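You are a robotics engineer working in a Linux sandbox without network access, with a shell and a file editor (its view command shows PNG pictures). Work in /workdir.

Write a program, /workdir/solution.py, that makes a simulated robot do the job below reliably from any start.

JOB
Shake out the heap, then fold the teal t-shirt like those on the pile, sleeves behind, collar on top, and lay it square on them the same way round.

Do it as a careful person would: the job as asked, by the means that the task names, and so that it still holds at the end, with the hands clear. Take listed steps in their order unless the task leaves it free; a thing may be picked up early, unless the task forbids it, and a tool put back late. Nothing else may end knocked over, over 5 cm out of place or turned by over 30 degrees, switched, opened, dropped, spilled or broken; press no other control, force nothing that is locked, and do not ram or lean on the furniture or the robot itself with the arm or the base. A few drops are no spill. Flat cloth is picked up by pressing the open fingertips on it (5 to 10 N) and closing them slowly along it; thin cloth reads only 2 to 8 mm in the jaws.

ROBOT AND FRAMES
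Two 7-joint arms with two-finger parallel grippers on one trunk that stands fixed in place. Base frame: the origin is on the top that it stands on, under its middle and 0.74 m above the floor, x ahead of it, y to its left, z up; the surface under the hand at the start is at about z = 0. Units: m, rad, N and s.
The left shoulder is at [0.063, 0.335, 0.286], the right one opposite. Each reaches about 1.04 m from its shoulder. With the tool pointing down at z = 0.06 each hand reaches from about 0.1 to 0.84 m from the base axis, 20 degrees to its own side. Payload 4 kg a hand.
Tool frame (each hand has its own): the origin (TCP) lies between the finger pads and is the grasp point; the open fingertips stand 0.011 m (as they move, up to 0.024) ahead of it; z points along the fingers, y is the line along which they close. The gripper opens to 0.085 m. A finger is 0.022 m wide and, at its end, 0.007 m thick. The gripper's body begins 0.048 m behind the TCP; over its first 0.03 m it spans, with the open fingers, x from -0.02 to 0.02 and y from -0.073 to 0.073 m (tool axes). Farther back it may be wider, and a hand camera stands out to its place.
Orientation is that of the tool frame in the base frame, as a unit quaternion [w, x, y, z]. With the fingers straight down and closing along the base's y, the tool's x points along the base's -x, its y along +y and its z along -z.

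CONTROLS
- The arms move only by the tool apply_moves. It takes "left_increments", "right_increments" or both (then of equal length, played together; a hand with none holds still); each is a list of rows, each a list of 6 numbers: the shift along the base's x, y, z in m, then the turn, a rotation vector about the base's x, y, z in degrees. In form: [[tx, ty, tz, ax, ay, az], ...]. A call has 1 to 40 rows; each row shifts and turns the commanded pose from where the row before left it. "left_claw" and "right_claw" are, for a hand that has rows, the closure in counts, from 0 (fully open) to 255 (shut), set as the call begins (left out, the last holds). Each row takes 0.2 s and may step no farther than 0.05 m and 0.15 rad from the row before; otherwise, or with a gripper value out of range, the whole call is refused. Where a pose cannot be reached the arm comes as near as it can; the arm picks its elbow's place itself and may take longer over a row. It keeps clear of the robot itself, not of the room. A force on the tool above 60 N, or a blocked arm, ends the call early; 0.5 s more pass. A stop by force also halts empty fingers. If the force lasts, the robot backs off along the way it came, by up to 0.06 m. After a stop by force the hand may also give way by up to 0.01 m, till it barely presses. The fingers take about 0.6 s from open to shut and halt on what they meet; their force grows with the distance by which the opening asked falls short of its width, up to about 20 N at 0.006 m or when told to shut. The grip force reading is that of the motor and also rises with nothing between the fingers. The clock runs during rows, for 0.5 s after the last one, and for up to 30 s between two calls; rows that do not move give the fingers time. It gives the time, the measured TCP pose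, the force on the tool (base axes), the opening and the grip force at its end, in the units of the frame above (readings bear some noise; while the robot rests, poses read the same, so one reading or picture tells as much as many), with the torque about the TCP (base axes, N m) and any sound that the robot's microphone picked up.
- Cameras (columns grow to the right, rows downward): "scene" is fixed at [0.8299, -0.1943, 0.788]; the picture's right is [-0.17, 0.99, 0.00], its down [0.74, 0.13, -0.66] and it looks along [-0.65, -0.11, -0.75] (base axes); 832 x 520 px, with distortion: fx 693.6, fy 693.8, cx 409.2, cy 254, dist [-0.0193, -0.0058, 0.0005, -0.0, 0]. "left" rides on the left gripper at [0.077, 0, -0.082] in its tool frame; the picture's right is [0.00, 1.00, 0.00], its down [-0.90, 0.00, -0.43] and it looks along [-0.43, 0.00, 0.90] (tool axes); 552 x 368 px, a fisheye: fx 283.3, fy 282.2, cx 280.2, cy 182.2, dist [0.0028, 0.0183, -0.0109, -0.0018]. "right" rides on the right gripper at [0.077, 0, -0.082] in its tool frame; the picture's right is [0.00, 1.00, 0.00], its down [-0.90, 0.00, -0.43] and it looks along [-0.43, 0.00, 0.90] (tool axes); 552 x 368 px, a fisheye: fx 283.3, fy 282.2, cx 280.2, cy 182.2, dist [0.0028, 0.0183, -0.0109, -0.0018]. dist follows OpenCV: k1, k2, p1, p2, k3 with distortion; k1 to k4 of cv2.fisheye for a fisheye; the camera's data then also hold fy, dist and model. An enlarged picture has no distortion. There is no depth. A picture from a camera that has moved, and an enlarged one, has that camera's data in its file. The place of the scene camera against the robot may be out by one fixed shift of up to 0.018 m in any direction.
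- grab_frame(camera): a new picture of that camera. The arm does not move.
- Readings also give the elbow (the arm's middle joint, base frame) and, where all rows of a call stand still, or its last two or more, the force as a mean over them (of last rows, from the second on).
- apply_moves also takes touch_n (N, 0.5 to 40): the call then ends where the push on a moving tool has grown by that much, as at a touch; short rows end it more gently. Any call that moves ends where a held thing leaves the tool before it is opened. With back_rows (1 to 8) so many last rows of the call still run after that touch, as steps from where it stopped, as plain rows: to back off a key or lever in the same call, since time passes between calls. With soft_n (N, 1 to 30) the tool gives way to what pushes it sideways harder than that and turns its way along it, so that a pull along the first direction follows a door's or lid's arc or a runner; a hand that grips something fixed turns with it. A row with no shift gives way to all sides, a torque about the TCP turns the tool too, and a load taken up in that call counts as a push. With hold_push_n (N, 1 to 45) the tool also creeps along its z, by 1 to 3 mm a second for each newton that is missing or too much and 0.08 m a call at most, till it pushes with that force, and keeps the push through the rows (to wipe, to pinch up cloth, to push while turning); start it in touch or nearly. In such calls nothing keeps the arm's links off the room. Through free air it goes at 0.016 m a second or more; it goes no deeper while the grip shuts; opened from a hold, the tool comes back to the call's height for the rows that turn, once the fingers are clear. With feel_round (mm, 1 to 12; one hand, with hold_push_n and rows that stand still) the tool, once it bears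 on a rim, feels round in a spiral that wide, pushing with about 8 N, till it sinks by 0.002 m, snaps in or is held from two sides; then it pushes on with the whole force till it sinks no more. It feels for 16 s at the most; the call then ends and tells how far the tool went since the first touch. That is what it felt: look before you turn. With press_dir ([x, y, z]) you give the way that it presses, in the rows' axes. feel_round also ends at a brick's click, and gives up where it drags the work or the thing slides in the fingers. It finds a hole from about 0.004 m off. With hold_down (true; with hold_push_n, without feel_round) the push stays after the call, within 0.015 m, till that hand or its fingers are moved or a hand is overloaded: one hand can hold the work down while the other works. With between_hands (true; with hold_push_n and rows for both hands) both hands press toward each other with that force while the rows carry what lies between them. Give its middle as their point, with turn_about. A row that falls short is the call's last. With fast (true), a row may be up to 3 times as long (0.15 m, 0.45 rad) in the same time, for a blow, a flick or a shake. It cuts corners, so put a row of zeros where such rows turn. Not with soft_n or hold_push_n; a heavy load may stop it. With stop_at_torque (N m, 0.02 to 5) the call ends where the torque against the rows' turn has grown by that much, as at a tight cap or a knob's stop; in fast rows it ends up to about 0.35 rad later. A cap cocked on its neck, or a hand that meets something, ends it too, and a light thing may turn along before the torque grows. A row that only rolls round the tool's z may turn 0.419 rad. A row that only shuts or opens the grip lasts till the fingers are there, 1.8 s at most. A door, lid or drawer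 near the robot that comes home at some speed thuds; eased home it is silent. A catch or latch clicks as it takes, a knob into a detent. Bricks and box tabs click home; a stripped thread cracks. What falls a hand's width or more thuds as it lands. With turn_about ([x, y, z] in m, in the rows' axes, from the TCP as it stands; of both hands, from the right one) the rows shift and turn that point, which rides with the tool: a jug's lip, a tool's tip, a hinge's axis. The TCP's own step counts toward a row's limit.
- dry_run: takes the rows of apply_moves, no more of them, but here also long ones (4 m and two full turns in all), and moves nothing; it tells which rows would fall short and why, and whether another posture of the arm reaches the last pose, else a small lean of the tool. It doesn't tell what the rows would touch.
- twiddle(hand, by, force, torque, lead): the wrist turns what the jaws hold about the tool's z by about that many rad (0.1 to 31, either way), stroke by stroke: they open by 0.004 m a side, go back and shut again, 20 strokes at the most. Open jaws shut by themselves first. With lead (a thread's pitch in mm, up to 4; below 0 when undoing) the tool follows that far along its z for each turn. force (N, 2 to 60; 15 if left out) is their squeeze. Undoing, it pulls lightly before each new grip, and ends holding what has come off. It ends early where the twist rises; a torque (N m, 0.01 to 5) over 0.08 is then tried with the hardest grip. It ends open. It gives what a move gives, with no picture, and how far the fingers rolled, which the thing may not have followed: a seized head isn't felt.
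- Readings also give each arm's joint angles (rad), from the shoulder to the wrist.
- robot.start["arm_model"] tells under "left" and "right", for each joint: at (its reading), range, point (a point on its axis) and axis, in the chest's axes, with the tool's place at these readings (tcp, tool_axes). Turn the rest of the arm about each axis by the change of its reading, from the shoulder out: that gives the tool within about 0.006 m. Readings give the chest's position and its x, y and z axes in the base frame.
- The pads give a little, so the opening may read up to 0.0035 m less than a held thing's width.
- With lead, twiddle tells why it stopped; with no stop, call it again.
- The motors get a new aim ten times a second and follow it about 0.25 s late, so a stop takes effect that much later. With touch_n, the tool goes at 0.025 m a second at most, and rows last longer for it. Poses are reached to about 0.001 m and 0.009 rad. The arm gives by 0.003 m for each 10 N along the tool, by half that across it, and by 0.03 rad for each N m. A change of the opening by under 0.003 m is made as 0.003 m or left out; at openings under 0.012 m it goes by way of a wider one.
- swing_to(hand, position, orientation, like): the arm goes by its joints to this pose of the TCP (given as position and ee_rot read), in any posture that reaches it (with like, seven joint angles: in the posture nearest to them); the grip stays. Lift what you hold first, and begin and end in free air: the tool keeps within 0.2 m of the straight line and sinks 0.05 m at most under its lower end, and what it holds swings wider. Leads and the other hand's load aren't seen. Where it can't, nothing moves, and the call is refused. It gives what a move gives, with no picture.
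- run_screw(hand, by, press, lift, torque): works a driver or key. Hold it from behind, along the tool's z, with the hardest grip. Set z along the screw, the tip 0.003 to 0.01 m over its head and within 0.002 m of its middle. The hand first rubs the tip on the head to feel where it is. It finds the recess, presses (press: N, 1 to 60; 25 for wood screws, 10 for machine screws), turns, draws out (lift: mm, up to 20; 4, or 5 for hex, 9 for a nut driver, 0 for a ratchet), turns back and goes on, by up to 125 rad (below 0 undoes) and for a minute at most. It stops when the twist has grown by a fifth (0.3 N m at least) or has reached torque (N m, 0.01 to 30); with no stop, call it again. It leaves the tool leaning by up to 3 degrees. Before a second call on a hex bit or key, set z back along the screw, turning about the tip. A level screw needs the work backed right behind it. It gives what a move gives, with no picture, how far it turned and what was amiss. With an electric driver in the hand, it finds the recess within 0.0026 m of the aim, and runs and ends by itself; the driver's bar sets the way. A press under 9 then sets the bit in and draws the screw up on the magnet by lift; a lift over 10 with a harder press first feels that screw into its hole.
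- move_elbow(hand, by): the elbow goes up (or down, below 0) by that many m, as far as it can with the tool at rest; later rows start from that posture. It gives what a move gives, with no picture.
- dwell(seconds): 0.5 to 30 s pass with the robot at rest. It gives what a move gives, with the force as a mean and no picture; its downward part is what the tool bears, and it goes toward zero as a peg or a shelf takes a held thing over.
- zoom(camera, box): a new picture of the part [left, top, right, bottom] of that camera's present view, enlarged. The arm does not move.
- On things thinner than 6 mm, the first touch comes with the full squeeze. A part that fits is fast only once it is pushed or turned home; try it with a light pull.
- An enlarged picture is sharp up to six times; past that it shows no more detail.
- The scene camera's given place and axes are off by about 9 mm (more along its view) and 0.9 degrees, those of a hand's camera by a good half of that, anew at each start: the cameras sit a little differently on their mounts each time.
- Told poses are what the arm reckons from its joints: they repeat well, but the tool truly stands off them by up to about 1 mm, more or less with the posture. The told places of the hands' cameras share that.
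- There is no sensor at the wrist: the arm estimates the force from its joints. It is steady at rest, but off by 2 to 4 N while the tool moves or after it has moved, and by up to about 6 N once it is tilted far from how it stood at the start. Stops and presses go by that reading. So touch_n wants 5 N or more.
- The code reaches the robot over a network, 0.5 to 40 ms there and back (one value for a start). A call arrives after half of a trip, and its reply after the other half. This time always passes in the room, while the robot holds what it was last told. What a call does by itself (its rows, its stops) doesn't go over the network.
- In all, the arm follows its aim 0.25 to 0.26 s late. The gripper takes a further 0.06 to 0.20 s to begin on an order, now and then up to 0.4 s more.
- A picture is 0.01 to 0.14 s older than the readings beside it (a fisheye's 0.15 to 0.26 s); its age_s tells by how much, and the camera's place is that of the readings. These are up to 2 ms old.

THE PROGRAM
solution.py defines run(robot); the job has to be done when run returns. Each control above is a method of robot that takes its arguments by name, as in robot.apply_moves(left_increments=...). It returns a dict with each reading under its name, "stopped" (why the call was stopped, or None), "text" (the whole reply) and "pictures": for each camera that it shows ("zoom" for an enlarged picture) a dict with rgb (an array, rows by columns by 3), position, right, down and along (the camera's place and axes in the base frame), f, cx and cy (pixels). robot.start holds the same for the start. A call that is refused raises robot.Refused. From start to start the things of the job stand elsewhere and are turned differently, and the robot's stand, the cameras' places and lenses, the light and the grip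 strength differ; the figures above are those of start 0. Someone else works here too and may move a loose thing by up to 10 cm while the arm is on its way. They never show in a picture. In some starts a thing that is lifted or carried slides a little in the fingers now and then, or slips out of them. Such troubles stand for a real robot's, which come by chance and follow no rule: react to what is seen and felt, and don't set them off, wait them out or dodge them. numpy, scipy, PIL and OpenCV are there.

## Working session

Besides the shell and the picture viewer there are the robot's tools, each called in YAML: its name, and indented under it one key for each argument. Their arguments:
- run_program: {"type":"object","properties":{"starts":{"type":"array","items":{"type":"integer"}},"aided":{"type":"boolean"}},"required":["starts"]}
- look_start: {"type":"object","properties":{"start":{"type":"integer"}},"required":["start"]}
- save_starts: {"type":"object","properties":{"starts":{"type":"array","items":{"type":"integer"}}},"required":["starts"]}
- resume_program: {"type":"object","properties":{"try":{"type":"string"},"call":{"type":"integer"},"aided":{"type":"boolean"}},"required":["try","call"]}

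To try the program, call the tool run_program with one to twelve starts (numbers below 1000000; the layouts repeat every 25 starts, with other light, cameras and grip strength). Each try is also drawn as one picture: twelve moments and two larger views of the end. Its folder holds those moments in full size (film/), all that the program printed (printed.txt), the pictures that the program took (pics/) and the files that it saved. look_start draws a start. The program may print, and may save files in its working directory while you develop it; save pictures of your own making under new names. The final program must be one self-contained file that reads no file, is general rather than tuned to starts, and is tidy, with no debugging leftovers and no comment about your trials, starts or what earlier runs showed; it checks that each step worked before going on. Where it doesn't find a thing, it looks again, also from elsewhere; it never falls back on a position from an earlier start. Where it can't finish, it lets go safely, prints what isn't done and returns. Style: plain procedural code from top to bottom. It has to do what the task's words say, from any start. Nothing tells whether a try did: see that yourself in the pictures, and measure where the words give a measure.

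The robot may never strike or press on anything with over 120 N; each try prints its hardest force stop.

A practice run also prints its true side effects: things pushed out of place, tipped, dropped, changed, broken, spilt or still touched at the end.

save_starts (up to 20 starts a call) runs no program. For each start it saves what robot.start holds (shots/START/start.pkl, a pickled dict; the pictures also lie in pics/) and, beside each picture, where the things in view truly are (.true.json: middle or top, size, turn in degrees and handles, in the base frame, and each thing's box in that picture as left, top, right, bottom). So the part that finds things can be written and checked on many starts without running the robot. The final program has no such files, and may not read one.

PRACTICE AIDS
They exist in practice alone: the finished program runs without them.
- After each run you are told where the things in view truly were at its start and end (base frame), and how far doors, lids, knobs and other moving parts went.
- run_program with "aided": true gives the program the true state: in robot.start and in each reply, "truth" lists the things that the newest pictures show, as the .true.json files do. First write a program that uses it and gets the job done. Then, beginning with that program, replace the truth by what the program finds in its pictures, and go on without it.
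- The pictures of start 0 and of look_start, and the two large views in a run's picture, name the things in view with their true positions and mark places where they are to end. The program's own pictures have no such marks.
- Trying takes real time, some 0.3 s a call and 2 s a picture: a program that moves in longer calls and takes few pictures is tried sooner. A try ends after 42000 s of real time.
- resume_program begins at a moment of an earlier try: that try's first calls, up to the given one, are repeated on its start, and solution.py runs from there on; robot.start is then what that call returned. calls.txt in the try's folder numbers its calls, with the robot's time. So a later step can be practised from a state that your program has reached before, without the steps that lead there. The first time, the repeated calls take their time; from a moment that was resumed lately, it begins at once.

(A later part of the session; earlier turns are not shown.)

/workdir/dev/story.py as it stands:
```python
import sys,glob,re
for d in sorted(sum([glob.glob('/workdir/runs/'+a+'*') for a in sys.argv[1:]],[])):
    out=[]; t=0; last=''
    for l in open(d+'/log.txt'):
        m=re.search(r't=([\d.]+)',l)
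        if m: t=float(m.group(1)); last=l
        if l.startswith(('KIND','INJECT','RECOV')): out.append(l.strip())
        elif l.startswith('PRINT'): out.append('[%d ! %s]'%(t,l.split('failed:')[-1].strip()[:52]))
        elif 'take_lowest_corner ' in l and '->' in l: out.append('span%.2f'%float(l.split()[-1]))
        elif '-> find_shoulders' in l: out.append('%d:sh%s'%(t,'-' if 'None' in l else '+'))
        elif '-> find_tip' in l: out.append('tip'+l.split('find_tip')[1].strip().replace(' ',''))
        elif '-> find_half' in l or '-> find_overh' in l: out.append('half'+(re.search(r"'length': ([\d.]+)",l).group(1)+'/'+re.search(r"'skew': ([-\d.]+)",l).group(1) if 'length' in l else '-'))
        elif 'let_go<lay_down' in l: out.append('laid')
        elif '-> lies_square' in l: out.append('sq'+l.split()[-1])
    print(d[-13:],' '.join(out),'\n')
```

```bash
cd /workdir; cat src/c_job.py; cat src/wrap.py src/x7.py src/x8.py
```

```text
# ---------------------------------------------------------------- looking about

def look_down(y, height=0.46, x=0.355):
    """A picture from the right hand, high over the table, with the left arm out of the way."""
    move({"left": [parked("left") if y > -0.25 else at(0.38, 0.1, 0.3, -45)],
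          "right": [at(x, y, height, 0, lean=130 * abs(0.45 - x), firm=3)]}, 0.5, dict.fromkeys(HANDS, OPEN))
    return take_picture("right")


def look_beside(x, y):
    """The same from over a place beside the pile, or from as near to it as the hand can get."""
    x, y = np.clip((x, y), *rig["over"])
    return look_down(y, x=x)


def measure_pile(height, x=0.355):
    """Measure the pile from straight above, looking along the table until it shows."""
    last = [rig["pile"]["middle"][1]] if "pile" in rig else []
    for y in last + rig["scan"]:
        pile = find_pile(look_down(y, 0.42, x), height)
        if pile and abs(pile["middle"][1] - y) > 0.05:
            pile = find_pile(look_down(min(pile["middle"][1], max(rig["scan"])), 0.42, x), height) or pile
        if pile:
            rig["pile"] = pile
            return
    raise RuntimeError("no pile of folded shirts is in sight")


def face_the_work():
    """Bring both arms to the side of the trunk where the work lies, and set the work frame."""
    if not rig["behind"]:
        swing_to_point("left", parked("left"))
        swing_to_point("right", at(0.4, -0.2, 0.4, 0))
        return
    set_work_frame(180)
    for hand in HANDS[::-1]:
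        now = np.array(rig["reply"][hand + "_joint angles"])
        for joints in OVER_THE_TOP[np.abs(OVER_THE_TOP - now)[:, :4].sum(1).argmin():]:
            swing_to_joints(hand, np.r_[joints[:6], joints[6] * np.sign(now[6])])
    measure_pile(0.04, 0.48)
    pile = rig["pile"]
    set_work_frame(180 + pile["yaw"], TRUNK_PLACE)
    pile["middle"] = axes(pile["yaw"]) @ pile["middle"] + TRUNK_PLACE


def survey():
    """Find the pile and its height, true up the right camera, and find the table's edge."""
    face_the_work()
    for _ in range(3):
        measure_pile(0.04)
        pictures = [take_picture("right")]
        for yaw, lean, back, z in ((-30, 0, -0.03, 0.16), (60, 45, 0.16, 0.2), (150, 15, 0.0, 0.38)):
            move({"right": [at(*(rig["pile"]["print"].mean(0) - back * axes(yaw)[0]), z, yaw, lean, 3)]})
            pictures.append(take_picture("right"))
        pictures.append(look_beside(0.355, -0.32))
        height = true_up_camera(pictures, 0.04)
        pile = height and find_pile(pictures[0], height)
        if pile:
            rig["pile"] = pile
            rig["edge"] = find_table_edge(pictures[-1])
            return
    raise RuntimeError("the views of the pile don't agree")


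def see_shirt(picture):
    """Plan view and patch of the shirt beside the pile; the patch is None where there is none."""
    pile = find_pile(picture, rig["pile"]["top"])
    if pile and pile["width"] < rig["pile"]["width"] + 0.05:
        shift = (pile["print"] - rig["pile"]["print"]).mean(0)
        if 0.015 < np.linalg.norm(shift) < 0.15:
            rig["pile"].update(middle=rig["pile"]["middle"] + shift, near=rig["pile"]["near"] + shift[1],
                               print=pile["print"])
    view = plan_view(picture, 0.004)
    patches = teal_patches(view, beside_pile())
    return view, patches[0] if patches else None


def look_at_heap():
    """A picture from right over the heap, where its height doesn't shift its outline."""
    picture = look_beside(0.355, -0.32)
    patch = see_shirt(picture)[1]
    if patch is not None:
        over = np.clip(0.85 * PLAN[patch > 0].mean(0) + 0.15 * where("right")[:2], *rig["over"])
        if np.linalg.norm(over - where("right")[:2]) > 0.043:
            return look_beside(*over)
    return picture


# ---------------------------------------------------------------- shaking out

def pick_up(x, y, yaw, height=0.0):
    """Take the shirt with the lead hand, or with the other where that doesn't reach."""
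    beyond = y < -0.27 if rig["behind"] else y < -0.36
    hand = OTHER[rig["lead"]] if beyond else rig["lead"]
    from_mast, from_foot = (np.subtract((x, y), p[:2]) for p in (to_work([-0.1, 0, 0]), rig["shoulder"][hand]))
    if np.linalg.norm(from_mast) < 0.17:
        yaw = bearing(from_mast)
    elif np.linalg.norm(from_foot) < 0.26:
        yaw = bearing(from_foot) + np.clip(near_angle(yaw - bearing(from_foot), 0, 180), -30, 30)
    else:
        yaw = near_angle(yaw, outward(hand, (x, y)), 180)
    move({hand: [at(x, y, 0.25, yaw)], OTHER[hand]: [parked(OTHER[hand])]}, 0.5)
    pinch({hand: (x, y, yaw)}, 0.075, height + 0.002)


def lay_down(hand):
    """Lay the shirt that a hand holds along the table with the held end last; gives where that lies."""
    start, end = ((0.5, -0.35), (0.44, -0.1)) if rig["behind"] else ((0.45, -0.6), (0.4, -0.17))
    if hand == rig["lead"]:
        start = rig["shake"]
    x, y, z, yaw = where(hand)[:4]
    stretch = max(0.95 * (end[1] - start[1]), 0.25)
    move({hand: [at(x, y, max(z, 0.3), yaw), at(start[0] + 0.05, start[1], 0.8, outward(hand, start), 50),
                 at(*start, stretch, outward(hand, start))], OTHER[hand]: [parked(OTHER[hand])]}, 0.3)
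    untwist([hand], 0.35)
    move({hand: [at(*end, 0.02, outward(hand, end))]}, 0.3)
    let_go([hand])
    return end


def shake():
    """Lift the shirt clear of the table with the lead hand, and shake it till it hangs out."""
    hand, top = rig["lead"], rig["shake"]
    x, y, z, yaw = where(hand)[:4]
    halfway = max((x + top[0]) / 2, top[0] - 0.1), max((y + top[1]) / 2, top[1] - 0.03)
    move({hand: [at(x, max(y, halfway[1] - 0.05), max(z, 0.2), yaw), at(*halfway, max(z, 0.55), outward(hand, halfway)),
                 at(*top, 0.88, outward(hand, top), 70)], OTHER[hand]: [parked(OTHER[hand])]}, 0.35)
    jerk = np.array([0, 0, 0.1, 0, 0, 0])
    play({hand: [-jerk, 0 * jerk, jerk, 0 * jerk] * 3}, fast=True)


def take_lowest_corner():
    """Trail the hanging shirt on the table and pinch its end with the other hand; gives the free span."""
    hand, other, landing = rig["lead"], OTHER[rig["lead"]], np.array(rig["landing"])
    near = rig["pile"]["near"]
    hold, lean = ((0.29, near - 0.08), 10) if rig["behind"] else ((0.38, min(near - 0.03, -0.06)), 40)
    watching = at(0.62, -0.3, 0.28, -30, lean=-20) if rig["behind"] else at(0.38, hold[1] - 0.47, 0.28, -90, lean=-20)
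    way, drag = unit(watching[:2] - hold), bearing(landing - hold)
    move({hand: [at(*landing, 0.8, outward(hand, landing), 75)]}, 0.3)
    untwist([hand], 0.5)
    lowered = landing if rig["behind"] else (landing + hold) / 2
    for z, least in ((0.6, 0.11), (0.53, 0.13), (0.42, 0.15), (0.28, 0.11)):
        yaw = outward(hand, hold)
        move({hand: [at(*lowered, z + 0.02, yaw, 40), at(*hold, z, yaw, lean)],
              other: [parked(other), watching]}, 0.24, {other: OPEN})
        patches = teal_patches(plan_view(take_picture(other), 0.008), beside_pile())
        if not patches:
            continue
        rim = outline(patches[0])
        tip = rim[np.argmax(rim @ way)]
        if (tip - hold) @ way > least:
            x, y, yaw = grip_on_tip(patches[0], tip)
            yaw = drag + np.clip(near_angle(yaw - drag, 0, 180), 0 if rig["behind"] else -40, 40)
            pinch({other: (x, y, yaw)}, 0.065, 0.001)
            return min(z + (tip - hold) @ axes(drag)[0] - 0.08, 0.72)
    raise RuntimeError("no end of the shirt trails on the table")


def spread_ahead(span):
    """Ways that lower the stretched shirt beyond the table's edge and draw it in flat."""
    edge = rig["edge"]
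    left = min(rig["pile"]["near"] - 0.04, -0.1, span / 2 - 0.42)
    right = max(left - span, -0.82)
    path = [(edge - 0.07, 0.55), (edge + 0.11, 0.5), (edge + 0.11, 0.23), (edge - 0.07, 0.08)]
    ways = {}
    for hand, y, end in (("left", left, (0.14, left)), ("right", right, (0.05 + max(right + 0.72, 0), max(right, -0.735)))):
        now = where(hand)
        first = at(0.43, (now[1] + y) / 2, max(now[2], 0.3), -80)
        ways[hand] = [first] + [at(x, y, z, -85) for x, z in path] + [at(end[0] + 0.03, y, 0.06, -85), at(*end, 0.02, -85)]
    return ways


def spread_behind(span):
    """Ways that lay the shoulders of the stretched shirt down from above, between the mast and the pile,
    and lead its hem round the foot of the left arm."""
    y = rig["pile"]["near"] - 0.085
    right = [(0.42, 0.6), (0.49, 0.56), (0.52, 0.52), (0.44, 0.41), (0.31, 0.24), (0.17, 0.12)] + [(0.04, 0.02)] * 2
    left = [at(*((x, y) + span * axes(-71)[0]), z, -10) for x, z in right[1:4]]
    round_foot = [(42, 0.47, 10), (88, 0.44, 30), (118, 0.33, 45), (140, 0.08, 50)]
    left += [at(*(rig["shoulder"]["left"][:2] + 0.2 * axes(angle)[0]), z, yaw) for angle, z, yaw in round_foot]
    return {"right": [at(x, y, z, 100 - 100 * z, 30 * x) for x, z in right], "left": [at(0.58, -0.3, 0.3, -10)] + left}


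def shake_out():
    """Shake the shirt that the lead hand holds, and spread it on the table by two opposite corners. Where it hangs
    too short to be held by a corner, it is left in the other hand instead. Gives whether it was spread."""
    shake()
    span = take_lowest_corner()
    if span < 0.56:
        lead, other = rig["lead"], OTHER[rig["lead"]]
        a, b = where(lead), where(other)
        move({lead: [at(*a[:2], 0.1, a[3])], other: [at(*(a[:2] + 0.3 * unit(b[:2] - a[:2])), 0.15, b[3])]}, 0.25)
        let_go([lead])
        return False
    ways = spread_behind(span) if rig["behind"] else spread_ahead(span)
    move({hand: way[:3] for hand, way in ways.items()}, 0.3)
    move({hand: way[3:] for hand, way in ways.items()}, 0.245)
    let_go(HANDS, 0.05)
    return True


# ---------------------------------------------------------------- folding

def fold_in_half(shoulders, length, deeper):
    """Hang the shirt by its shoulders, lay its lower half down going out and the rest on it coming back.
    Where the table has no room for it, it is laid partly across the pile."""
    pile, behind = rig["pile"], rig["behind"]
    span = np.clip(np.linalg.norm(np.subtract(shoulders["left"], shoulders["right"])[:2]), 0.38, 0.42)
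    side = {hand: SIDE[hand] * SIDE[rig["lead"]] for hand in HANDS}
    if behind:
        middle, fold, aside = pile["near"] + 0.06, pile["middle"][0] + pile["length"] / 2, 0
        floor, flip = {"left": 0, "right": pile["top"]}, {"left": -1, "right": 1}
        hem = {"left": (0.028, 0.03), "right": (0.02, pile["top"])}
    else:
        middle, fold, aside = np.clip(pile["near"] - 0.33, -0.47, -0.39), rig["edge"] - 0.028, 0.013
        floor, flip, hem = dict.fromkeys(HANDS, 0), dict.fromkeys(HANDS, 1), dict.fromkeys(HANDS, (0.016, 0))
    upper, lower = length - 0.052 - deeper, SHIRT_LENGTH - length
    y = {hand: middle + side[hand] * span / 2 for hand in HANDS}

    def hanging(hand, x, off, z):
        tilt = np.interp(x, (0.2, 0.57), (55, -15)) if behind and hand == "left" else -25
        return at(x, y[hand] + off, z, -90 * flip[hand], flip[hand] * side[hand] * SLOPE, 3, tilt * flip[hand])

    def over_hem(hand, *path):
        return [hanging(hand, x + hem[hand][0], off, z + hem[hand][1]) for x, off, z in path]

    def lying(*path):
        return {hand: [at(fold - upper + x, y[hand], floor[hand] + z, -90 * flip[hand] - side[hand] * (SLOPE + 20),
                          firm=3, tilt=-22 * (flip[hand] > 0)) for x, z in path] for hand in HANDS}

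    spots = {hand: (*spot[:2], spot[2] + 90 - 90 * flip[hand]) for hand, spot in shoulders.items()}
    pinch(spots, 0.031 + deeper)
    raised = (0.42, -0.06, 0.64) if behind else (0.3, aside, 0.6)
    move({hand: [at(x, y0 + 0.08 * behind, 0.2, yaw)] + over_hem(hand, raised, (fold - lower - 0.04, aside, 0.63))
          for hand, (x, y0, yaw) in spots.items()}, 0.3)
    wait(1.5)
    move({hand: over_hem(hand, (fold - lower + 0.12, 0.7 * aside, 0.53))
          + [hanging(hand, fold + 0.03, 0, floor[hand] + upper + 0.03)] for hand in HANDS}, 0.2)
    move(lying((0.06, 0.06), (-0.006, 0.012)), 0.2)
    set_jaws(dict.fromkeys(HANDS, 0.035))
    move(lying((-0.015, 0.018), (-0.041, 0.02)), 0.08)
    let_go(HANDS, 0.035)


def fold_onto_pile(half):
    """Lift the shirt along the side fold that is next to the left arm, so that this side hangs behind it, and
    lay it on the pile: the other sleeve and side first, then the front over them."""
    pile, sign = rig["pile"], SIDE[rig["lead"]]
    side = (pile["width"] + EASE) / 2
    ridge = SIDE_GAP / 2
    front = 2 * side - ridge
    hem = SHIRT_LENGTH - half["length"] - 0.2 * sign * half["skew"]
    from_fold = {"left": -0.025, "right": 0.012 - min(hem, half["length"] - 0.04)}
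    spots = {hand: (*(half["fold"] + np.array([from_fold[hand], sign * side]) @ axes(half["yaw"])), half["yaw"])
             for hand in HANDS}
    pinch(spots, SIDE_GAP, 0.002)
    fold = (pile["length"] + half["length"]) / 4
    twist = {"left": 0, "right": 10 * sign}     # holds the overhanging collar out while it hangs
    middle = pile["middle"] + sign * (0.006 if rig["behind"] else 0.003) * axes(pile["yaw"])[1]

    def both(*path):
        return {hand: [at(*(middle + np.array([fold + from_fold[hand], sign * across]) @ axes(pile["yaw"])),
                          pile["top"] + z, pile["yaw"] + twist[hand] * (z > 0.1), firm=firm)
                       for across, z, firm in path] for hand in HANDS}

    ways = both((0.185 - side, front + 0.23, 1))
    move({hand: [at(x, y - sign * 0.05, 0.2, yaw + twist[hand]), at(x, y, 0.52, yaw + twist[hand])] + ways[hand]
          for hand, (x, y, yaw) in spots.items()}, 0.24)
    wait(1.5)
    move(both((0.08 - side, front + 0.12, 1), (-0.052 - side, front + 0.046, 1)), 0.18)
    move(both((-0.042 - side, front + 0.02, 1), (side - ridge - 0.052, 0.06, 3), (side - ridge + 0.003, 0.014, 30)), 0.18)
    set_jaws(dict.fromkeys(HANDS, 0.03))
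    move(both((side + 0.01, 0.03, 3)), 0.1)
    let_go(HANDS, 0.03)


def lies_square():
    """Whether the pile, with the shirt on it, has kept its outline and shows the print in its place."""
    pile = rig["pile"]
    now = find_pile(look_down(pile["middle"][1], 0.42), pile["top"] + 0.015)
    if now is None:
        return False
    shift = np.abs(axes(pile["yaw"]) @ (now["middle"] - pile["middle"]))
    overhang = shift + np.array([now["length"] - pile["length"], now["width"] - pile["width"]]) / 2
    return overhang.max() < 0.026 and np.abs(now["print"] - pile["print"]).max() < 0.025


def take_off_pile(tries):
    """Pinch the shirt where it lies on the pile, at another place each time."""
    pile = rig["pile"]
    place = np.array([(-0.145, 0.08), (0, 0), (0.09, 0.07), (0, -0.08)][tries % 4])
    pick_up(*(pile["middle"] + place @ axes(pile["yaw"])), pile["yaw"], pile["top"])


# ---------------------------------------------------------------- the job

def side_to_take(job, view, patch):
    """Toward which side to look for a tip to shake the shirt by. Held by the wearer's left sleeve, it spreads with
    the shoulders ready for both hands; where that sleeve isn't known, any corner leads to it in the end."""
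    if job["state"] == "heap":
        return -0.03, 0.015
    if job["state"] == "halved":
        return 0, -0.3 if find_print(view, patch) is None else 0.3
    sleeves = along_shoulders(view, patch, SLEEVE)
    if sleeves:
        return 3 * (sleeves[0][:2] - PLAN[patch > 0].mean(0))
    return (-0.3, 0.3) if job["spreads"] % 3 else (0.5, 0)      # the corner that was held, or the one that hung lowest


def next_step(job):
    """See how things stand and do the step that follows from it; gives True when the job is done."""
    lead, other = rig["lead"], OTHER[rig["lead"]]
    if holds(lead):
        job["state"] = "heap"
        if holds(other):
            let_go([other])
        if job["failures"] > 2:
            lay_down(lead)
        elif shake_out():
            job.update(state="spread", spreads=job["spreads"] + 1)
        return False
    if holds(other):
        job["state"] = "heap"
        pick_up(*lay_down(other), -90)
        return False

    picture = look_at_heap() if job["state"] == "heap" else look_beside(0.43, -0.39)
    view, patch = see_shirt(picture)
    if patch is None:
        job["searches"] += 1
        take_off_pile(job["searches"] - 1)
        return False

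    length = rig["pile"]["length"] + EASE
    if job["state"] == "halved" and job["failures"] < TRIES:
        half = find_overhang(picture) if rig["behind"] else find_half_fold(view, patch)
        if half and abs(half["length"] - length) < 0.02 and abs(half["skew"]) < 0.1:
            if not rig["behind"]:
                measure_pile(rig["pile"]["top"])
            fold_onto_pile(half)
            job["state"] = "heap"
            return lies_square()
    if job["state"] == "spread" and job["failures"] < TRIES:
        deeper = 0.006 * job["failures"]
        shoulders = find_shoulders(view, patch, deeper)
        if shoulders:
            fold_in_half(shoulders, length, deeper)
            job["state"] = "halved"
            return False

    tip = find_tip(patch, side_to_take(job, view, patch))
    if tip is None:
        raise RuntimeError("no part of the shirt lies within reach")
    pick_up(*grip_on_tip(patch, tip, 0.042 + 0.03 * (job["failures"] % TRIES)))
    return False


def stand_clear():
    """Put down on the table whatever is still held, and take both hands up and away."""
    troubles = RuntimeError, rig["robot"].Refused
    for hand in HANDS:
        with suppress(*troubles):
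            if holds(hand):
                let_go([OTHER[hand]])
                lay_down(hand)
    with suppress(*troubles):
        let_go(HANDS, OPEN)
    with suppress(*troubles):
        move({hand: [parked(hand)] for hand in HANDS})


def run(robot):
    arm = robot.start["arm_model"]["left"]
    chain = np.vstack([np.array(arm["point"])[1::2], arm["tcp"]])
    behind = work_is_behind(robot.start["pictures"]["scene"])
    rig.clear()
    rig.update(BEHIND if behind else AHEAD, behind=behind, robot=robot, reply=robot.start, aim={}, shoulder={},
               mount=dict.fromkeys(HANDS, np.zeros(6)), links=np.linalg.norm(np.diff(chain, axis=0), axis=1))
    set_work_frame(0)
    job = {"state": "heap", "spreads": 0, "searches": 0, "failures": 0, "knocks": 0}
    done = False
    for _ in range(STEPS):
        try:
            if "edge" not in rig:
                survey()
            done, job["failures"] = next_step(job), 0
        except (RuntimeError, robot.Refused) as trouble:
            print("A step failed:", trouble)
            job["failures"] += 1
            job["knocks"] += "force" in str(trouble)
        if done or job["failures"] >= 2 * TRIES or job["knocks"] > ("edge" in rig):
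            break
    if "edge" in rig:
        stand_clear()
    print("The shirt lies folded on the pile." if done else "Not done: the shirt does not lie neatly folded on the pile.")


# ======================= dev wrapper =======================
import os, time, pickle, inspect
np.set_printoptions(precision=3, suppress=True, linewidth=220, legacy="1.25")
_run = run
D = dict(n=0, calls=0, t0=time.time(), limit=1e9)
class Stop(Exception): pass
def log(*a):
    with open("log.txt", "a") as f: _print(*a, file=f)
_print = print
def print(*a):
    log("PRINT", *a); D["prints"] = D.get("prints", 0) + 1
    if D["prints"] <= 3: _print(*a)
def short(v):
    if isinstance(v, dict): return {k: short(x) for k, x in v.items()} if "rgb" not in v else "pic"
    if isinstance(v, np.ndarray): return np.round(v, 4).tolist() if v.size < 20 else "arr"
    if isinstance(v, (list, tuple)): return [short(x) for x in v]
    if isinstance(v, (float, np.floating)): return round(float(v), 4)
    return v
class Proxy:
    def __init__(s, r):
        s.r = r; s.Refused = r.Refused; s.start = r.start
        if "arm_model" not in s.start:
            z = pickle.load(open("/workdir/shots/0/start.pkl", "rb")); s.start = {**z, **s.start}
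    def __getattr__(s, name):
        def f(**k):
            try: r = getattr(s.r, name)(**k)
            except s.Refused as e:
                log("   !! refused", name, e); raise
            D["calls"] += 1
            with open("trace.pkl", "ab") as o: pickle.dump((name, k, {x: r[x] for x in r if x not in ("pictures", "truth")}), o)
            who = [x.function for x in inspect.stack(0)[1:] if x.function not in ("play", "follow", "move", "f", "g", "take_picture", "look_beside")][:2]
            if name == "grab_frame":
                D["n"] += 1; cam = k["camera"]; tag = f"p{D['n']:03d}_{cam}_{D.pop('tag', None) or who[-1]}"
                p = r["pictures"][cam]; p = dict(p, hand=cam, mount=rig["mount"].get(cam), position=to_work(p["position"]), **{n: np.array(p[n]) @ rig["work"] for n in ("right", "down", "along")})
                p["rig"] = {n: v for n, v in rig.items() if n not in ("robot", "reply")}
                T = [dict(t, **{n: np.round(to_work(np.c_[t[n], np.zeros(len(t[n]))] if np.shape(t[n])[-1] == 2 else t[n]), 3).tolist() for n in ("own_corners", "neck", "centre", "corners") if n in t}, **({"yaw": (t["yaw"] - bearing(rig["work"][:, 0])) % 180} if t.get("yaw") is not None else {})) for t in r.get("truth") or []]
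                pickle.dump((p, T), open(tag + ".pkl", "wb"))
                log("  ", tag, "call", D["calls"])
            else:
                log(f"[{time.time()-D['t0']:.0f}s t={r['t']:.1f} c{D['calls']}] {'' if name == 'apply_moves' else name} {'<'.join(who)}", *[f"| {h[0]} {to_work(r[h+'_position'])} F{np.round(r[h+'_ft_force']).astype(int)} g{r[h+'_finger_gap']*1000:.1f}/{r[h+'_gripper_force']:.0f} q{np.round(r[h+'_joint angles'],1)}" for h in HANDS])
                if r["stopped"]: log("   !! stopped", r["stopped"])
                for key in r:
                    if "reach" in key or "sound" in key or "slid" in key: log("   !!", key, r[key])
                if r["t"] > D["limit"]: raise Stop()
            return r
        return f
def traced(name):
    fn = globals()[name]
    def g(*a, **k):
        r = fn(*a, **k); log("  ->", name, short(r)); return r
    globals()[name] = g
def snap(tag, *cams):
    for c in cams: D["tag"] = tag; rig["robot"].grab_frame(camera=c)
def run(robot):
    D["start"] = int(os.getcwd().split("start")[-1].split("_")[0])
    for n in ("find_pile", "true_up_camera", "find_table_edge", "find_tip", "grip_on_tip", "find_shoulders", "find_half_fold", "find_overhang", "take_lowest_corner", "lies_square"):
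        if n in globals(): traced(n)
    try:
        experiment(Proxy(robot))
    except Stop:
        print("dev time limit")
    log("mount", rig["mount"]["right"])
def experiment(robot):
    D["limit"] = 330
    _run(robot)
def experiment(robot):
    global move, find_shoulders, find_half_fold, find_overhang, lies_square, shake, fold_onto_pile, along_shoulders
    D["limit"] = 560
    kinds = {1100: "heap0", 1101: "heap1", 1104: "heap2", 1105: "slipL", 1107: "slipR", 1108: "half", 1109: "final", 1110: "drop",
             1102: "rope", 1103: "heap0", 1106: "half", 1118: "final"}
    kind = kinds[D["start"]]; log("KIND", kind); S = {"hit": False, "n": {}}
    _move, _sh, _hf, _oh, _sq, _shake, _fp, _as = move, find_shoulders, find_half_fold, find_overhang, lies_square, shake, fold_onto_pile, along_shoulders
    def hit(k):
        if kind.startswith(k) and not S["hit"]:
            S["hit"] = True; log("INJECT", kind); return True
    def shake():
        _shake()
        if hit("heap"):
            n = int(kind[-1]); hand = rig["lead"]; x, y = rig["shake"]
            if rig["behind"]: x, y = 0.4, -0.16
            _move({hand: [at(x, y - 0.05 * n, [0.45, 0.25, 0.6][n], outward(hand, (x, y)) + [0, 60, -60][n], 20)]}, 0.4)
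            set_jaws({hand: OPEN}); wait(0.5)
            raise RuntimeError("injected drop")
    def move(*a, **k):
        _move(*a, **k)
        who = inspect.stack(0)[1].function; n = S["n"][who] = S["n"].get(who, 0) + 1
        if who == "fold_in_half" and n == 1 and hit("slipL"): set_jaws({"left": 0.04}); raise RuntimeError("injected slip")
        if who == "fold_onto_pile" and n == 1 and hit("slipR"): set_jaws({"right": 0.04}); raise RuntimeError("injected slip")
        if who == "fold_onto_pile" and n == 2 and hit("drop"): set_jaws(dict.fromkeys(HANDS, 0.04)); raise RuntimeError("injected slip")
    def along_shoulders(*a):
        if kind == "rope" and S["n"].get("shake_out", 0) <= 4:
            S["hit"] = True; log("INJECT rope", _as(*a) is not None); return None
        return _as(*a)
    def find_half_fold(*a): return None if hit("half") else _hf(*a)
    def find_overhang(*a): return None if hit("half") else _oh(*a)
    def lies_square(): return _sq() and not hit("final")
    def fold_onto_pile(half):
        if S["hit"]: log("RECOVERED"); raise Stop()
        _fp(half)
    _run(robot)
```

```bash
cd /workdir/dev; python story.py 029; python story.py 028; cat run1.py; ls ../runs/029_start1101 | head -50
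```

```text
029_start1100 KIND heap0 tip[0.23,-0.222] INJECT heap0 [76 ! injected drop] tip[0.37,-0.144] span0.32 laid span0.64 245:sh- tip[0.138,-0.116] span0.64 311:sh- tip[0.138,-0.06] span0.65 385:sh- tip[0.526,-0.608] laid span0.72 486:sh+ half0.3419/-0.0069 RECOVERED [528 ! PRINT dev time limit] 

029_start1101 KIND heap1 tip[0.232,-0.22] INJECT heap1 [76 ! injected drop] tip[0.314,-0.2] span0.35 laid span0.52 laid span0.63 334:sh- tip[0.132,-0.074] [361 ! stopped in row 14 (left hand): the held thing left t] tip[0.232,-0.272] span0.37 laid span0.59 516:sh- tip[0.132,-0.09] [561 ! PRINT dev time limit] 

029_start1102 KIND rope tip[0.234,-0.226] span0.71 INJECT rope False 140:sh- INJECT rope False tip[0.016,-0.062] span0.70 INJECT rope True 204:sh- INJECT rope True tip[0.052,-0.072] span0.72 286:sh+ half- tip[0.328,-0.214] [399 ! the fingers got no hold] [448 ! the fingers got no hold] [496 ! the fingers got no hold] laid tip[0.386,-0.032] [560 ! PRINT dev time limit] 

029_start1103 KIND heap0 tip[0.236,-0.224] INJECT heap0 [95 ! injected drop] tip[0.256,-0.11] span0.40 [183 ! a hand fell short of its aim] laid span0.65 260:sh- tip[0.026,-0.008] span0.62 330:sh- tip[0.0,-0.044] span0.67 394:sh- tip[0.452,-0.524] laid [493 ! the fingers got no hold] span0.65 543:sh+ [560 ! PRINT dev time limit] 

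029_start1104 KIND heap2 tip[0.23,-0.222] INJECT heap2 [71 ! injected drop] tip[0.36,-0.14] span0.63 146:sh+ half0.3424/-0.0048 RECOVERED [187 ! PRINT dev time limit] 

029_start1105 KIND slipL tip[0.23,-0.224] span0.66 105:sh+ INJECT slipL [123 ! injected slip] laid span0.60 [195 ! stopped in row 19 (right hand): the held thing left ] span0.63 242:sh- tip[0.52,-0.488] laid span0.72 348:sh+ half0.3637/0.0976 RECOVERED [387 ! PRINT dev time limit] 

029_start1106 KIND half tip[0.234,-0.226] span0.68 139:sh+ INJECT half tip[0.376,-0.264] span0.68 265:sh- tip[0.562,-0.47] laid span0.72 372:sh+ half0.3486/0 RECOVERED [416 ! PRINT dev time limit] 

029_start1107 KIND slipR tip[0.23,-0.222] span0.68 107:sh+ half0.3432/-0.0274 INJECT slipR [177 ! injected slip] [216 ! stopped in row 3 (left hand): the held thing left th] tip[0.244,-0.058] [277 ! no end of the shirt trails on the table] [308 ! no end of the shirt trails on the table] [336 ! no end of the shirt trails on the table] laid tip[0.244,-0.276] span0.35 laid span0.36 laid [563 ! PRINT dev time limit] 

029_start1108 KIND half tip[0.28,-0.246] span0.35 laid span0.63 198:sh- tip[0.15,-0.112] span0.49 laid span0.63 346:sh- tip[0.07,-0.73] [378 ! stopped in row 15 (right hand): the arm was blocked ] laid span0.51 laid span0.65 523:sh+ [560 ! PRINT dev time limit] 

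029_start1109 KIND final tip[0.23,-0.222] span0.67 113:sh+ half0.353/0.0015 sqTrue INJECT final span0.38 laid span0.33 laid span0.36 laid span0.41 laid span0.65 [564 ! PRINT dev time limit] 

029_start1110 KIND drop tip[0.232,-0.222] span0.66 114:sh+ half0.3482/-0.0095 INJECT drop [191 ! injected slip] half- tip[0.532,-0.146] span0.35 laid span0.61 353:sh- tip[0.132,-0.106] span0.38 laid span0.51 laid [560 ! PRINT dev time limit] 

029_start1118 KIND final tip[0.24,-0.226] span0.63 133:sh- tip[0.086,-0.13] span0.60 216:sh- tip[0.016,-0.046] span0.62 292:sh- tip[0.214,-0.594] [303 ! the arms have no room for a move] 307:sh- tip[0.214,-0.596] [315 ! the arms have no room for a move] 319:sh- tip[0.214,-0.596] [328 ! the arms have no room for a move] 332:sh- tip[0.214,-0.596] [341 ! the arms have no room for a move] tip[0.214,-0.596] [353 ! the arms have no room for a move] tip[0.214,-0.596] [365 ! the arms have no room for a move] tip[0.214,-0.596] [379 ! the arms have no room for a move] tip[0.214,-0.596] [392 ! the arms have no room for a move] [397 ! PRINT Not done: the shirt does not lie neatly folded] 

028_start1000 tip[0.232,-0.222] span0.64 107:sh+ half0.3454/0.0661 sqTrue [200 ! PRINT The shirt lies folded on the pile.] 

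028_start1001 tip[0.232,-0.222] span0.68 103:sh+ half0.3561/-0.0551 sqTrue [194 ! PRINT The shirt lies folded on the pile.] 

028_start1002 tip[0.228,-0.228] span0.65 130:sh+ half0.3522/0 sqTrue [212 ! PRINT The shirt lies folded on the pile.] 

028_start1003 tip[0.24,-0.224] span0.67 133:sh+ half0.349/0 sqTrue [217 ! PRINT The shirt lies folded on the pile.] 

028_start1004 tip[0.228,-0.222] span0.67 110:sh+ half0.3666/-0.07 sqTrue [200 ! PRINT The shirt lies folded on the pile.] 

028_start1005 tip[0.23,-0.222] span0.68 104:sh+ [122 ! the fingers got no hold] 125:sh+ half0.3653/-0.028 sqTrue [206 ! PRINT The shirt lies folded on the pile.] 

028_start1006 tip[0.234,-0.224] span0.67 124:sh+ half0.3385/0 sqTrue [207 ! PRINT The shirt lies folded on the pile.] 

028_start1007 tip[0.23,-0.222] span0.65 109:sh+ [130 ! the fingers got no hold] 133:sh+ [150 ! the fingers got no hold] tip[0.532,-0.622] laid span0.67 244:sh- tip[0.414,-0.696] laid [330 ! PRINT dev time limit] 

028_start1008 tip[0.23,-0.222] span0.68 105:sh+ half0.3623/0.0493 sqTrue [192 ! PRINT The shirt lies folded on the pile.] 

028_start1009 tip[0.234,-0.222] span0.66 107:sh+ half0.3566/0.015 sqTrue [194 ! PRINT The shirt lies folded on the pile.] 

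028_start1010 tip[0.23,-0.224] span0.67 105:sh+ half0.3655/-0.0053 sqTrue [194 ! PRINT The shirt lies folded on the pile.] 

028_start1018 tip[0.232,-0.23] span0.56 [131 ! stopped in row 13 (left hand): the held thing left t] span0.66 189:sh- tip[0.374,-0.504] laid [284 ! the fingers got no hold] span0.48 [333 ! PRINT dev time limit] 

"""all pictures of a run after the survey, in plan view"""
import sys,glob,re; sys.path.insert(0,'/workdir/dev')
from top import *
ims=[]; res=float(sys.argv[1]); cols=int(sys.argv[2])
for a in sys.argv[3:]:
    name,*lim=a.split(':'); lo,hi=(int(lim[0]),int(lim[1])) if lim else (7,99)
    d=glob.glob('/workdir/runs/'+name)[0]; L=open(d+'/log.txt').read().split('\n'); idx=[i for i,l in enumerate(L) if re.match(r'\s+p\d+_',l)]
    for i,j in zip(idx,idx[1:]+[len(L)]):
        tag=L[i].split()[0]; g=[eval(l.split('grip_on_tip')[1]) for l in L[i:j] if '-> grip_on_tip' in l]
        if not lo<=int(tag[1:4])<=hi or (tag.endswith(('shake_out','heap','pile','survey')) and not g): continue
        box=(-0.02,0.64,-0.76,0.1); im=top(f'{d}/{tag}.pkl',box,0.006,res); px=lambda q:(int(round((q[1]-box[2])/res)),int(round((q[0]-box[0])/res)))
        for x,y,yaw in g: cv2.circle(im,px((x,y)),3,(255,0,255),-1)
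        ims.append(im)
sheet(ims,cols)
calls.txt
film
film.png
log.txt
p001_right_measure_pile.pkl
p002_right_run.pkl
p003_right_run.pkl
p004_right_run.pkl
p005_right_run.pkl
p006_right_survey.pkl
p007_right_look_at_heap.pkl
p008_right_look_at_heap.pkl
p009_right_look_at_heap.pkl
p010_right_shake_out.pkl
p011_right_shake_out.pkl
p012_right_shake_out.pkl
p013_right_shake_out.pkl
p014_right_shake_out.pkl
p015_right_shake_out.pkl
p016_right_shake_out.pkl
p017_right_shake_out.pkl
p018_right_shake_out.pkl
p019_right_next_step.pkl
p020_right_look_at_heap.pkl
p021_right_shake_out.pkl
p022_right_shake_out.pkl
p023_right_shake_out.pkl
p024_right_shake_out.pkl
p025_right_shake_out.pkl
p026_right_shake_out.pkl
p027_right_next_step.pkl
p028_right_shake_out.pkl
pics
printed.txt
solution.py
trace.pkl
```

```bash
cd /workdir/dev; cat raw.py top.py lg.sh; ls ../runs/029_start1109 ../runs/029_start1109/film | head -70; ./lg.sh 029_start1109 | grep -v "^$" | head -5
```

```text
import sys,glob,pickle; sys.path.insert(0,'/workdir/dev')
from top import *
cols,w=int(sys.argv[1]),int(sys.argv[2]); ims=[]
for a in sys.argv[3:]:
    for f in sorted(glob.glob('/workdir/runs/'+a+'*.pkl')):
        p,T=pickle.load(open(f,'rb')); im=p['rgb']
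        im=cv2.resize(np.clip(255*(im/255.)**0.75,0,255).astype(np.uint8),(w,int(w*im.shape[0]/im.shape[1])),interpolation=cv2.INTER_AREA)
        cv2.putText(im,'/'.join(f.split('/')[-2:])[:-4],(3,12),0,0.4,(255,0,0)); ims.append(im)
sheet(ims,cols)
import sys,pickle
sys.path.insert(0,'/workdir/dev')
from l1 import *
def top(f,box,z,res=0.001,truth=True):
    p,T=pickle.load(open(f,'rb'))
    im=ortho(p,*box,z=z,res=res)
    im=np.ascontiguousarray(np.clip(255*(im/255.)**0.75,0,255).astype(np.uint8))
    px=lambda q:(int(round((q[1]-box[2])/res)),int(round((q[0]-box[0])/res)))
    for x in np.arange(np.ceil(box[0]*10)/10,box[1],0.1):
        cv2.putText(im,'%.1f'%x,(2,px((x,0))[1]),0,0.4,(255,0,0))
        for y in np.arange(np.ceil(box[2]*10)/10,box[3],0.1):
            cv2.drawMarker(im,px((x,y)),(255,0,0),cv2.MARKER_CROSS,5); cv2.putText(im,'%.1f'%y,(px((0,y))[0],12),0,0.4,(255,0,0))
    for t in (T or []) if truth else []:
        if 'own_corners' in t:
            for i,q in enumerate(t['own_corners']+[t['neck']]): cv2.putText(im,'hhssn'[i],px(q),0,0.5,(255,255,0)); cv2.circle(im,px(q),2,(255,255,0),-1)
        elif t['centre'][2]>0.02:
            R=RZ(t['yaw'])[:2,:2]
            c=[px(V(*t['centre'][:2])+R@V(a*t['size'][0]/2,b*t['size'][1]/2)) for a,b in((1,1),(1,-1),(-1,-1),(-1,1))]
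            cv2.polylines(im,[np.array(c)],True,(255,0,255))
    cv2.putText(im,'/'.join(f.split('/')[-2:])[:-4],(30,im.shape[0]-6),0,0.45,(255,0,0))
    return im
def sheet(ims,cols,out='/workdir/pics/m.png'):
    h=max(i.shape[0] for i in ims); w=max(i.shape[1] for i in ims)
    W=np.zeros((h*((len(ims)+cols-1)//cols),w*cols,3),np.uint8)
    for n,i in enumerate(ims): W[n//cols*h:n//cols*h+i.shape[0],n%cols*w:n%cols*w+i.shape[1]]=i
    cv2.imwrite(out,W[...,::-1])
#!/bin/bash
# compact log
grep -v "new keys" /workdir/runs/$1/log.txt | awk '{k=$0; sub(/^\[[^]]*\]/,"",k); gsub(/F\[[^]]*\]/,"",k); if (k!=p) print; p=k}' | sed -e 's/F\[[^]]*\] //g' -e 's/  */ /g' | cut -c1-${2:-260}
../runs/029_start1109:
calls.txt
film
film.png
log.txt
p001_right_measure_pile.pkl
p002_right_run.pkl
p003_right_run.pkl
p004_right_run.pkl
p005_right_run.pkl
p006_right_survey.pkl
p007_right_look_at_heap.pkl
p008_right_shake_out.pkl
p009_right_next_step.pkl
p010_right_next_step.pkl
p011_right_measure_pile.pkl
p012_right_lies_square.pkl
p013_right_look_at_heap.pkl
p014_right_shake_out.pkl
p015_right_shake_out.pkl
p016_right_shake_out.pkl
p017_right_shake_out.pkl
p018_right_shake_out.pkl
p019_right_shake_out.pkl
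p020_right_shake_out.pkl
p021_right_shake_out.pkl
p022_right_shake_out.pkl
p023_right_shake_out.pkl
p024_right_shake_out.pkl
p025_right_shake_out.pkl
p026_right_shake_out.pkl
p027_right_shake_out.pkl
p028_right_shake_out.pkl
p029_right_shake_out.pkl
p030_right_shake_out.pkl
pics
printed.txt
solution.py
trace.pkl

../runs/029_start1109/film:
00_0s.png
01_26s.png
02_57s.png
03_82s.png
04_107s.png
05_135s.png
06_182s.png
07_232s.png
08_288s.png
09_357s.png
10_470s.png
11_564s.png
KIND final
[5s t=7.7 c1] swing_to swing<swing_to_point | l [0.44 0.44 0.324] g85.3/0 q[-0.3 0.2 0. 1.6 -0. 1.4 0. ] | r [ 0.429 -0.465 0.351] g85.3/0 q[ 0.5 0.3 1.2 1.5 -0.3 1.5 -2.5]
[10s t=14.6 c2] swing_to swing<swing_to_point | l [0.44 0.44 0.324] g85.3/0 q[-0.3 0.2 0. 1.6 -0. 1.4 0. ] | r [ 0.4 -0.2 0.424] g85.3/0 q[ 0.4 0.1 0. 1.4 -0. 1.7 -0.4]
[12s t=16.9 c3] look_down<measure_pile | l [0.44 0.44 0.324] g85.3/0 q[-0.3 0.2 0. 1.6 -0. 1.4 0. ] | r [0.351 0.1 0.444] g85.3/0 q[ 1. 0.5 -0.2 0.8 0.2 1.8 -1.1]
[13s t=18.0 c4] dwell wait<look_down | l [0.44 0.44 0.324] g85.3/0 q[-0.3 0.2 0. 1.6 -0. 1.4 0. ] | r [0.351 0.1 0.444] g85.3/0 q[ 1. 0.5 -0.2 0.8 0.2 1.8 -1.1]
```

View /workdir/runs/029_start1109/film.png

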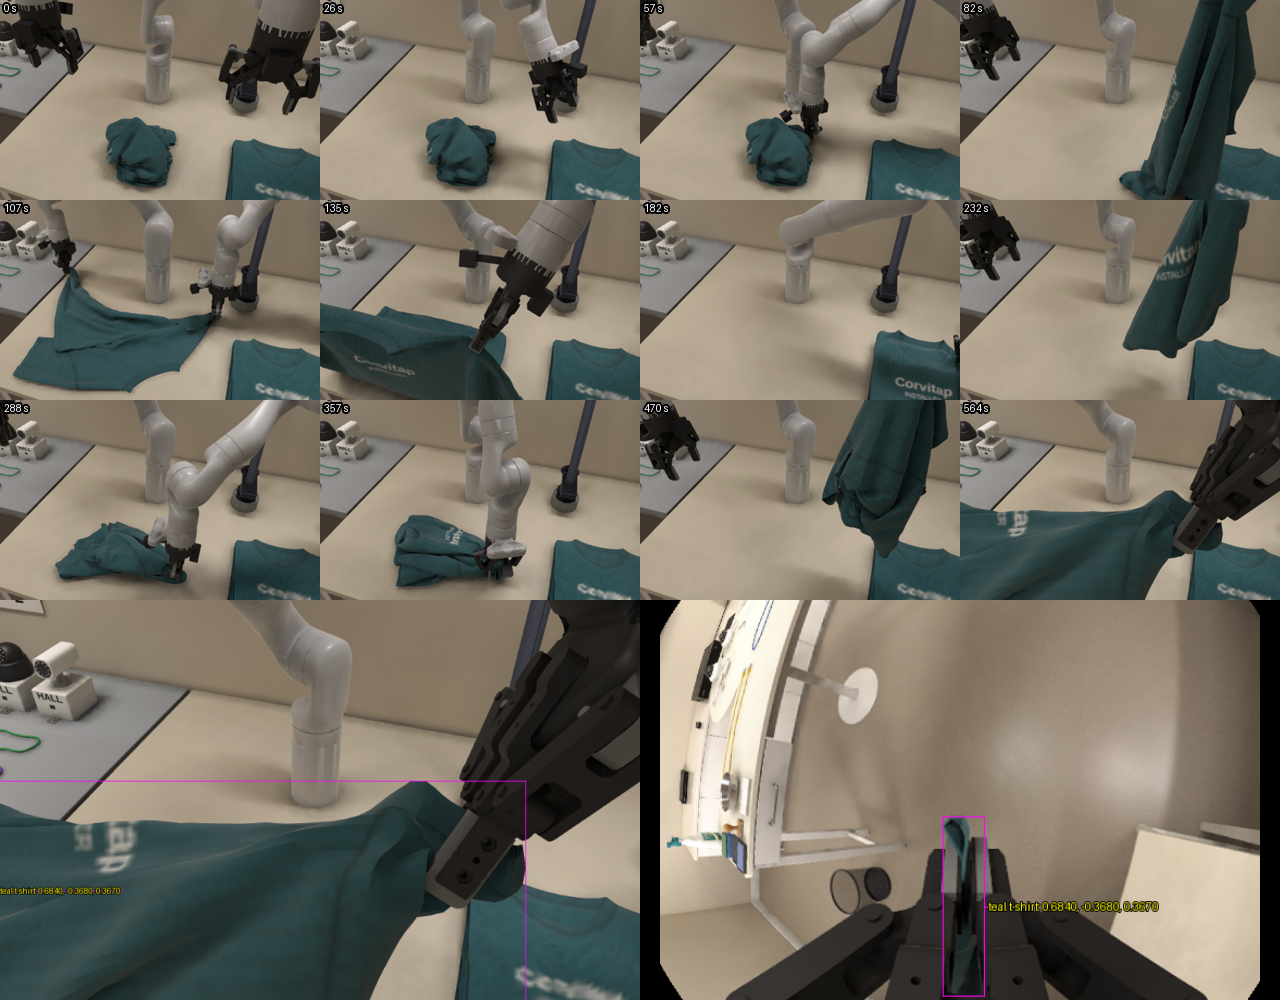

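```bash
cd /workdir/dev; python run1.py 0.0022 4 029_start1109:13:40 029_start1101:9:40; grep -n "g[0-9.]*/" ../runs/029_start1109/log.txt | grep -E "pinch" | awk '{print}' | sed -e 's/F\[[^]]*\] //g' -e 's/q\[[^]]*\]//g' | awk 'NR%1==0' | grep -B0 -E "0\.0[6-8][0-9]*\] g[0-9]\.|0\.0[6-8][0-9]*\] g1[0-9]\." | cut -c1-200
```

```text
45:[521s t=65.0 c36]  pinch<pick_up | l [ 0.249 -0.234  0.075] g8.0/3  | r [ 0.3   -0.719  0.324] g85.3/0 
--
62:[1304s t=96.2 c52]  pinch<take_lowest_corner | l [ 0.37  -0.047  0.617] g5.3/26  | r [ 0.415 -0.194  0.075] g4.4/24 
--
81:[1848s t=126.3 c68]  pinch<fold_in_half | l [ 0.23  -0.136  0.073] g2.3/17  | r [ 0.507 -0.431  0.073] g2.3/18 
--
109:[2495s t=165.7 c93]  pinch<fold_onto_pile | l [ 0.494 -0.246  0.075] g6.3/21  | r [ 0.239 -0.251  0.077] g6.3/20 
--
136:[3317s t=203.2 c115]  pinch<pick_up | l [0.228 0.215 0.068] g18.9/11  | r [ 0.299 -0.718  0.324] g85.3/0 
137:[3355s t=204.1 c116]  pinch<pick_up | l [0.228 0.215 0.068] g12.0/12  | r [ 0.299 -0.718  0.324] g85.3/0 
138:[3409s t=205.6 c117]  pinch<pick_up | l [0.227 0.214 0.068] g8.4/20  | r [ 0.299 -0.718  0.324] g85.3/0 
139:[3436s t=206.3 c118]  pinch<pick_up | l [0.227 0.214 0.069] g8.4/20  | r [ 0.299 -0.718  0.324] g85.3/0 
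--
167:[4647s t=254.2 c145]  pinch<take_lowest_corner | l [ 0.371 -0.048  0.298] g6.3/15  | r [ 0.434 -0.231  0.075] g12.0/29 
--
188:[5637s t=289.4 c165]  pinch<pick_up | l [ 0.4   -0.17   0.075] g10.7/23  | r [ 0.302 -0.72   0.324] g40.3/0 
--
214:[7234s t=337.7 c190]  pinch<take_lowest_corner | l [ 0.37  -0.049  0.299] g10.5/21  | r [ 0.285 -0.152  0.075] g4.0/24 
--
235:[8106s t=374.6 c210]  pinch<pick_up | l [ 0.4   -0.169  0.075] g5.3/29  | r [ 0.301 -0.72   0.324] g40.3/0 
--
262:[9145s t=420.6 c236]  pinch<take_lowest_corner | l [ 0.371 -0.048  0.299] g4.8/30  | r [ 0.409 -0.21   0.074] g6.1/20 
--
282:[9620s t=453.5 c255]  pinch<pick_up | l [ 0.4   -0.169  0.075] g6.7/21  | r [ 0.3   -0.72   0.324] g40.3/0 
--
309:[10392s t=498.0 c281]  pinch<take_lowest_corner | l [ 0.37  -0.049  0.298] g6.3/20  | r [ 0.342 -0.245  0.074] g4.8/20 
--
329:[10762s t=528.9 c300]  pinch<pick_up | l [ 0.4   -0.169  0.075] g5.7/20  | r [ 0.3   -0.72   0.323] g39.7/0 
--
346:[11153s t=559.7 c316]  pinch<take_lowest_corner | l [ 0.37  -0.046  0.617] g5.3/19  | r [ 0.342 -0.163  0.075] g3.6/25 
```

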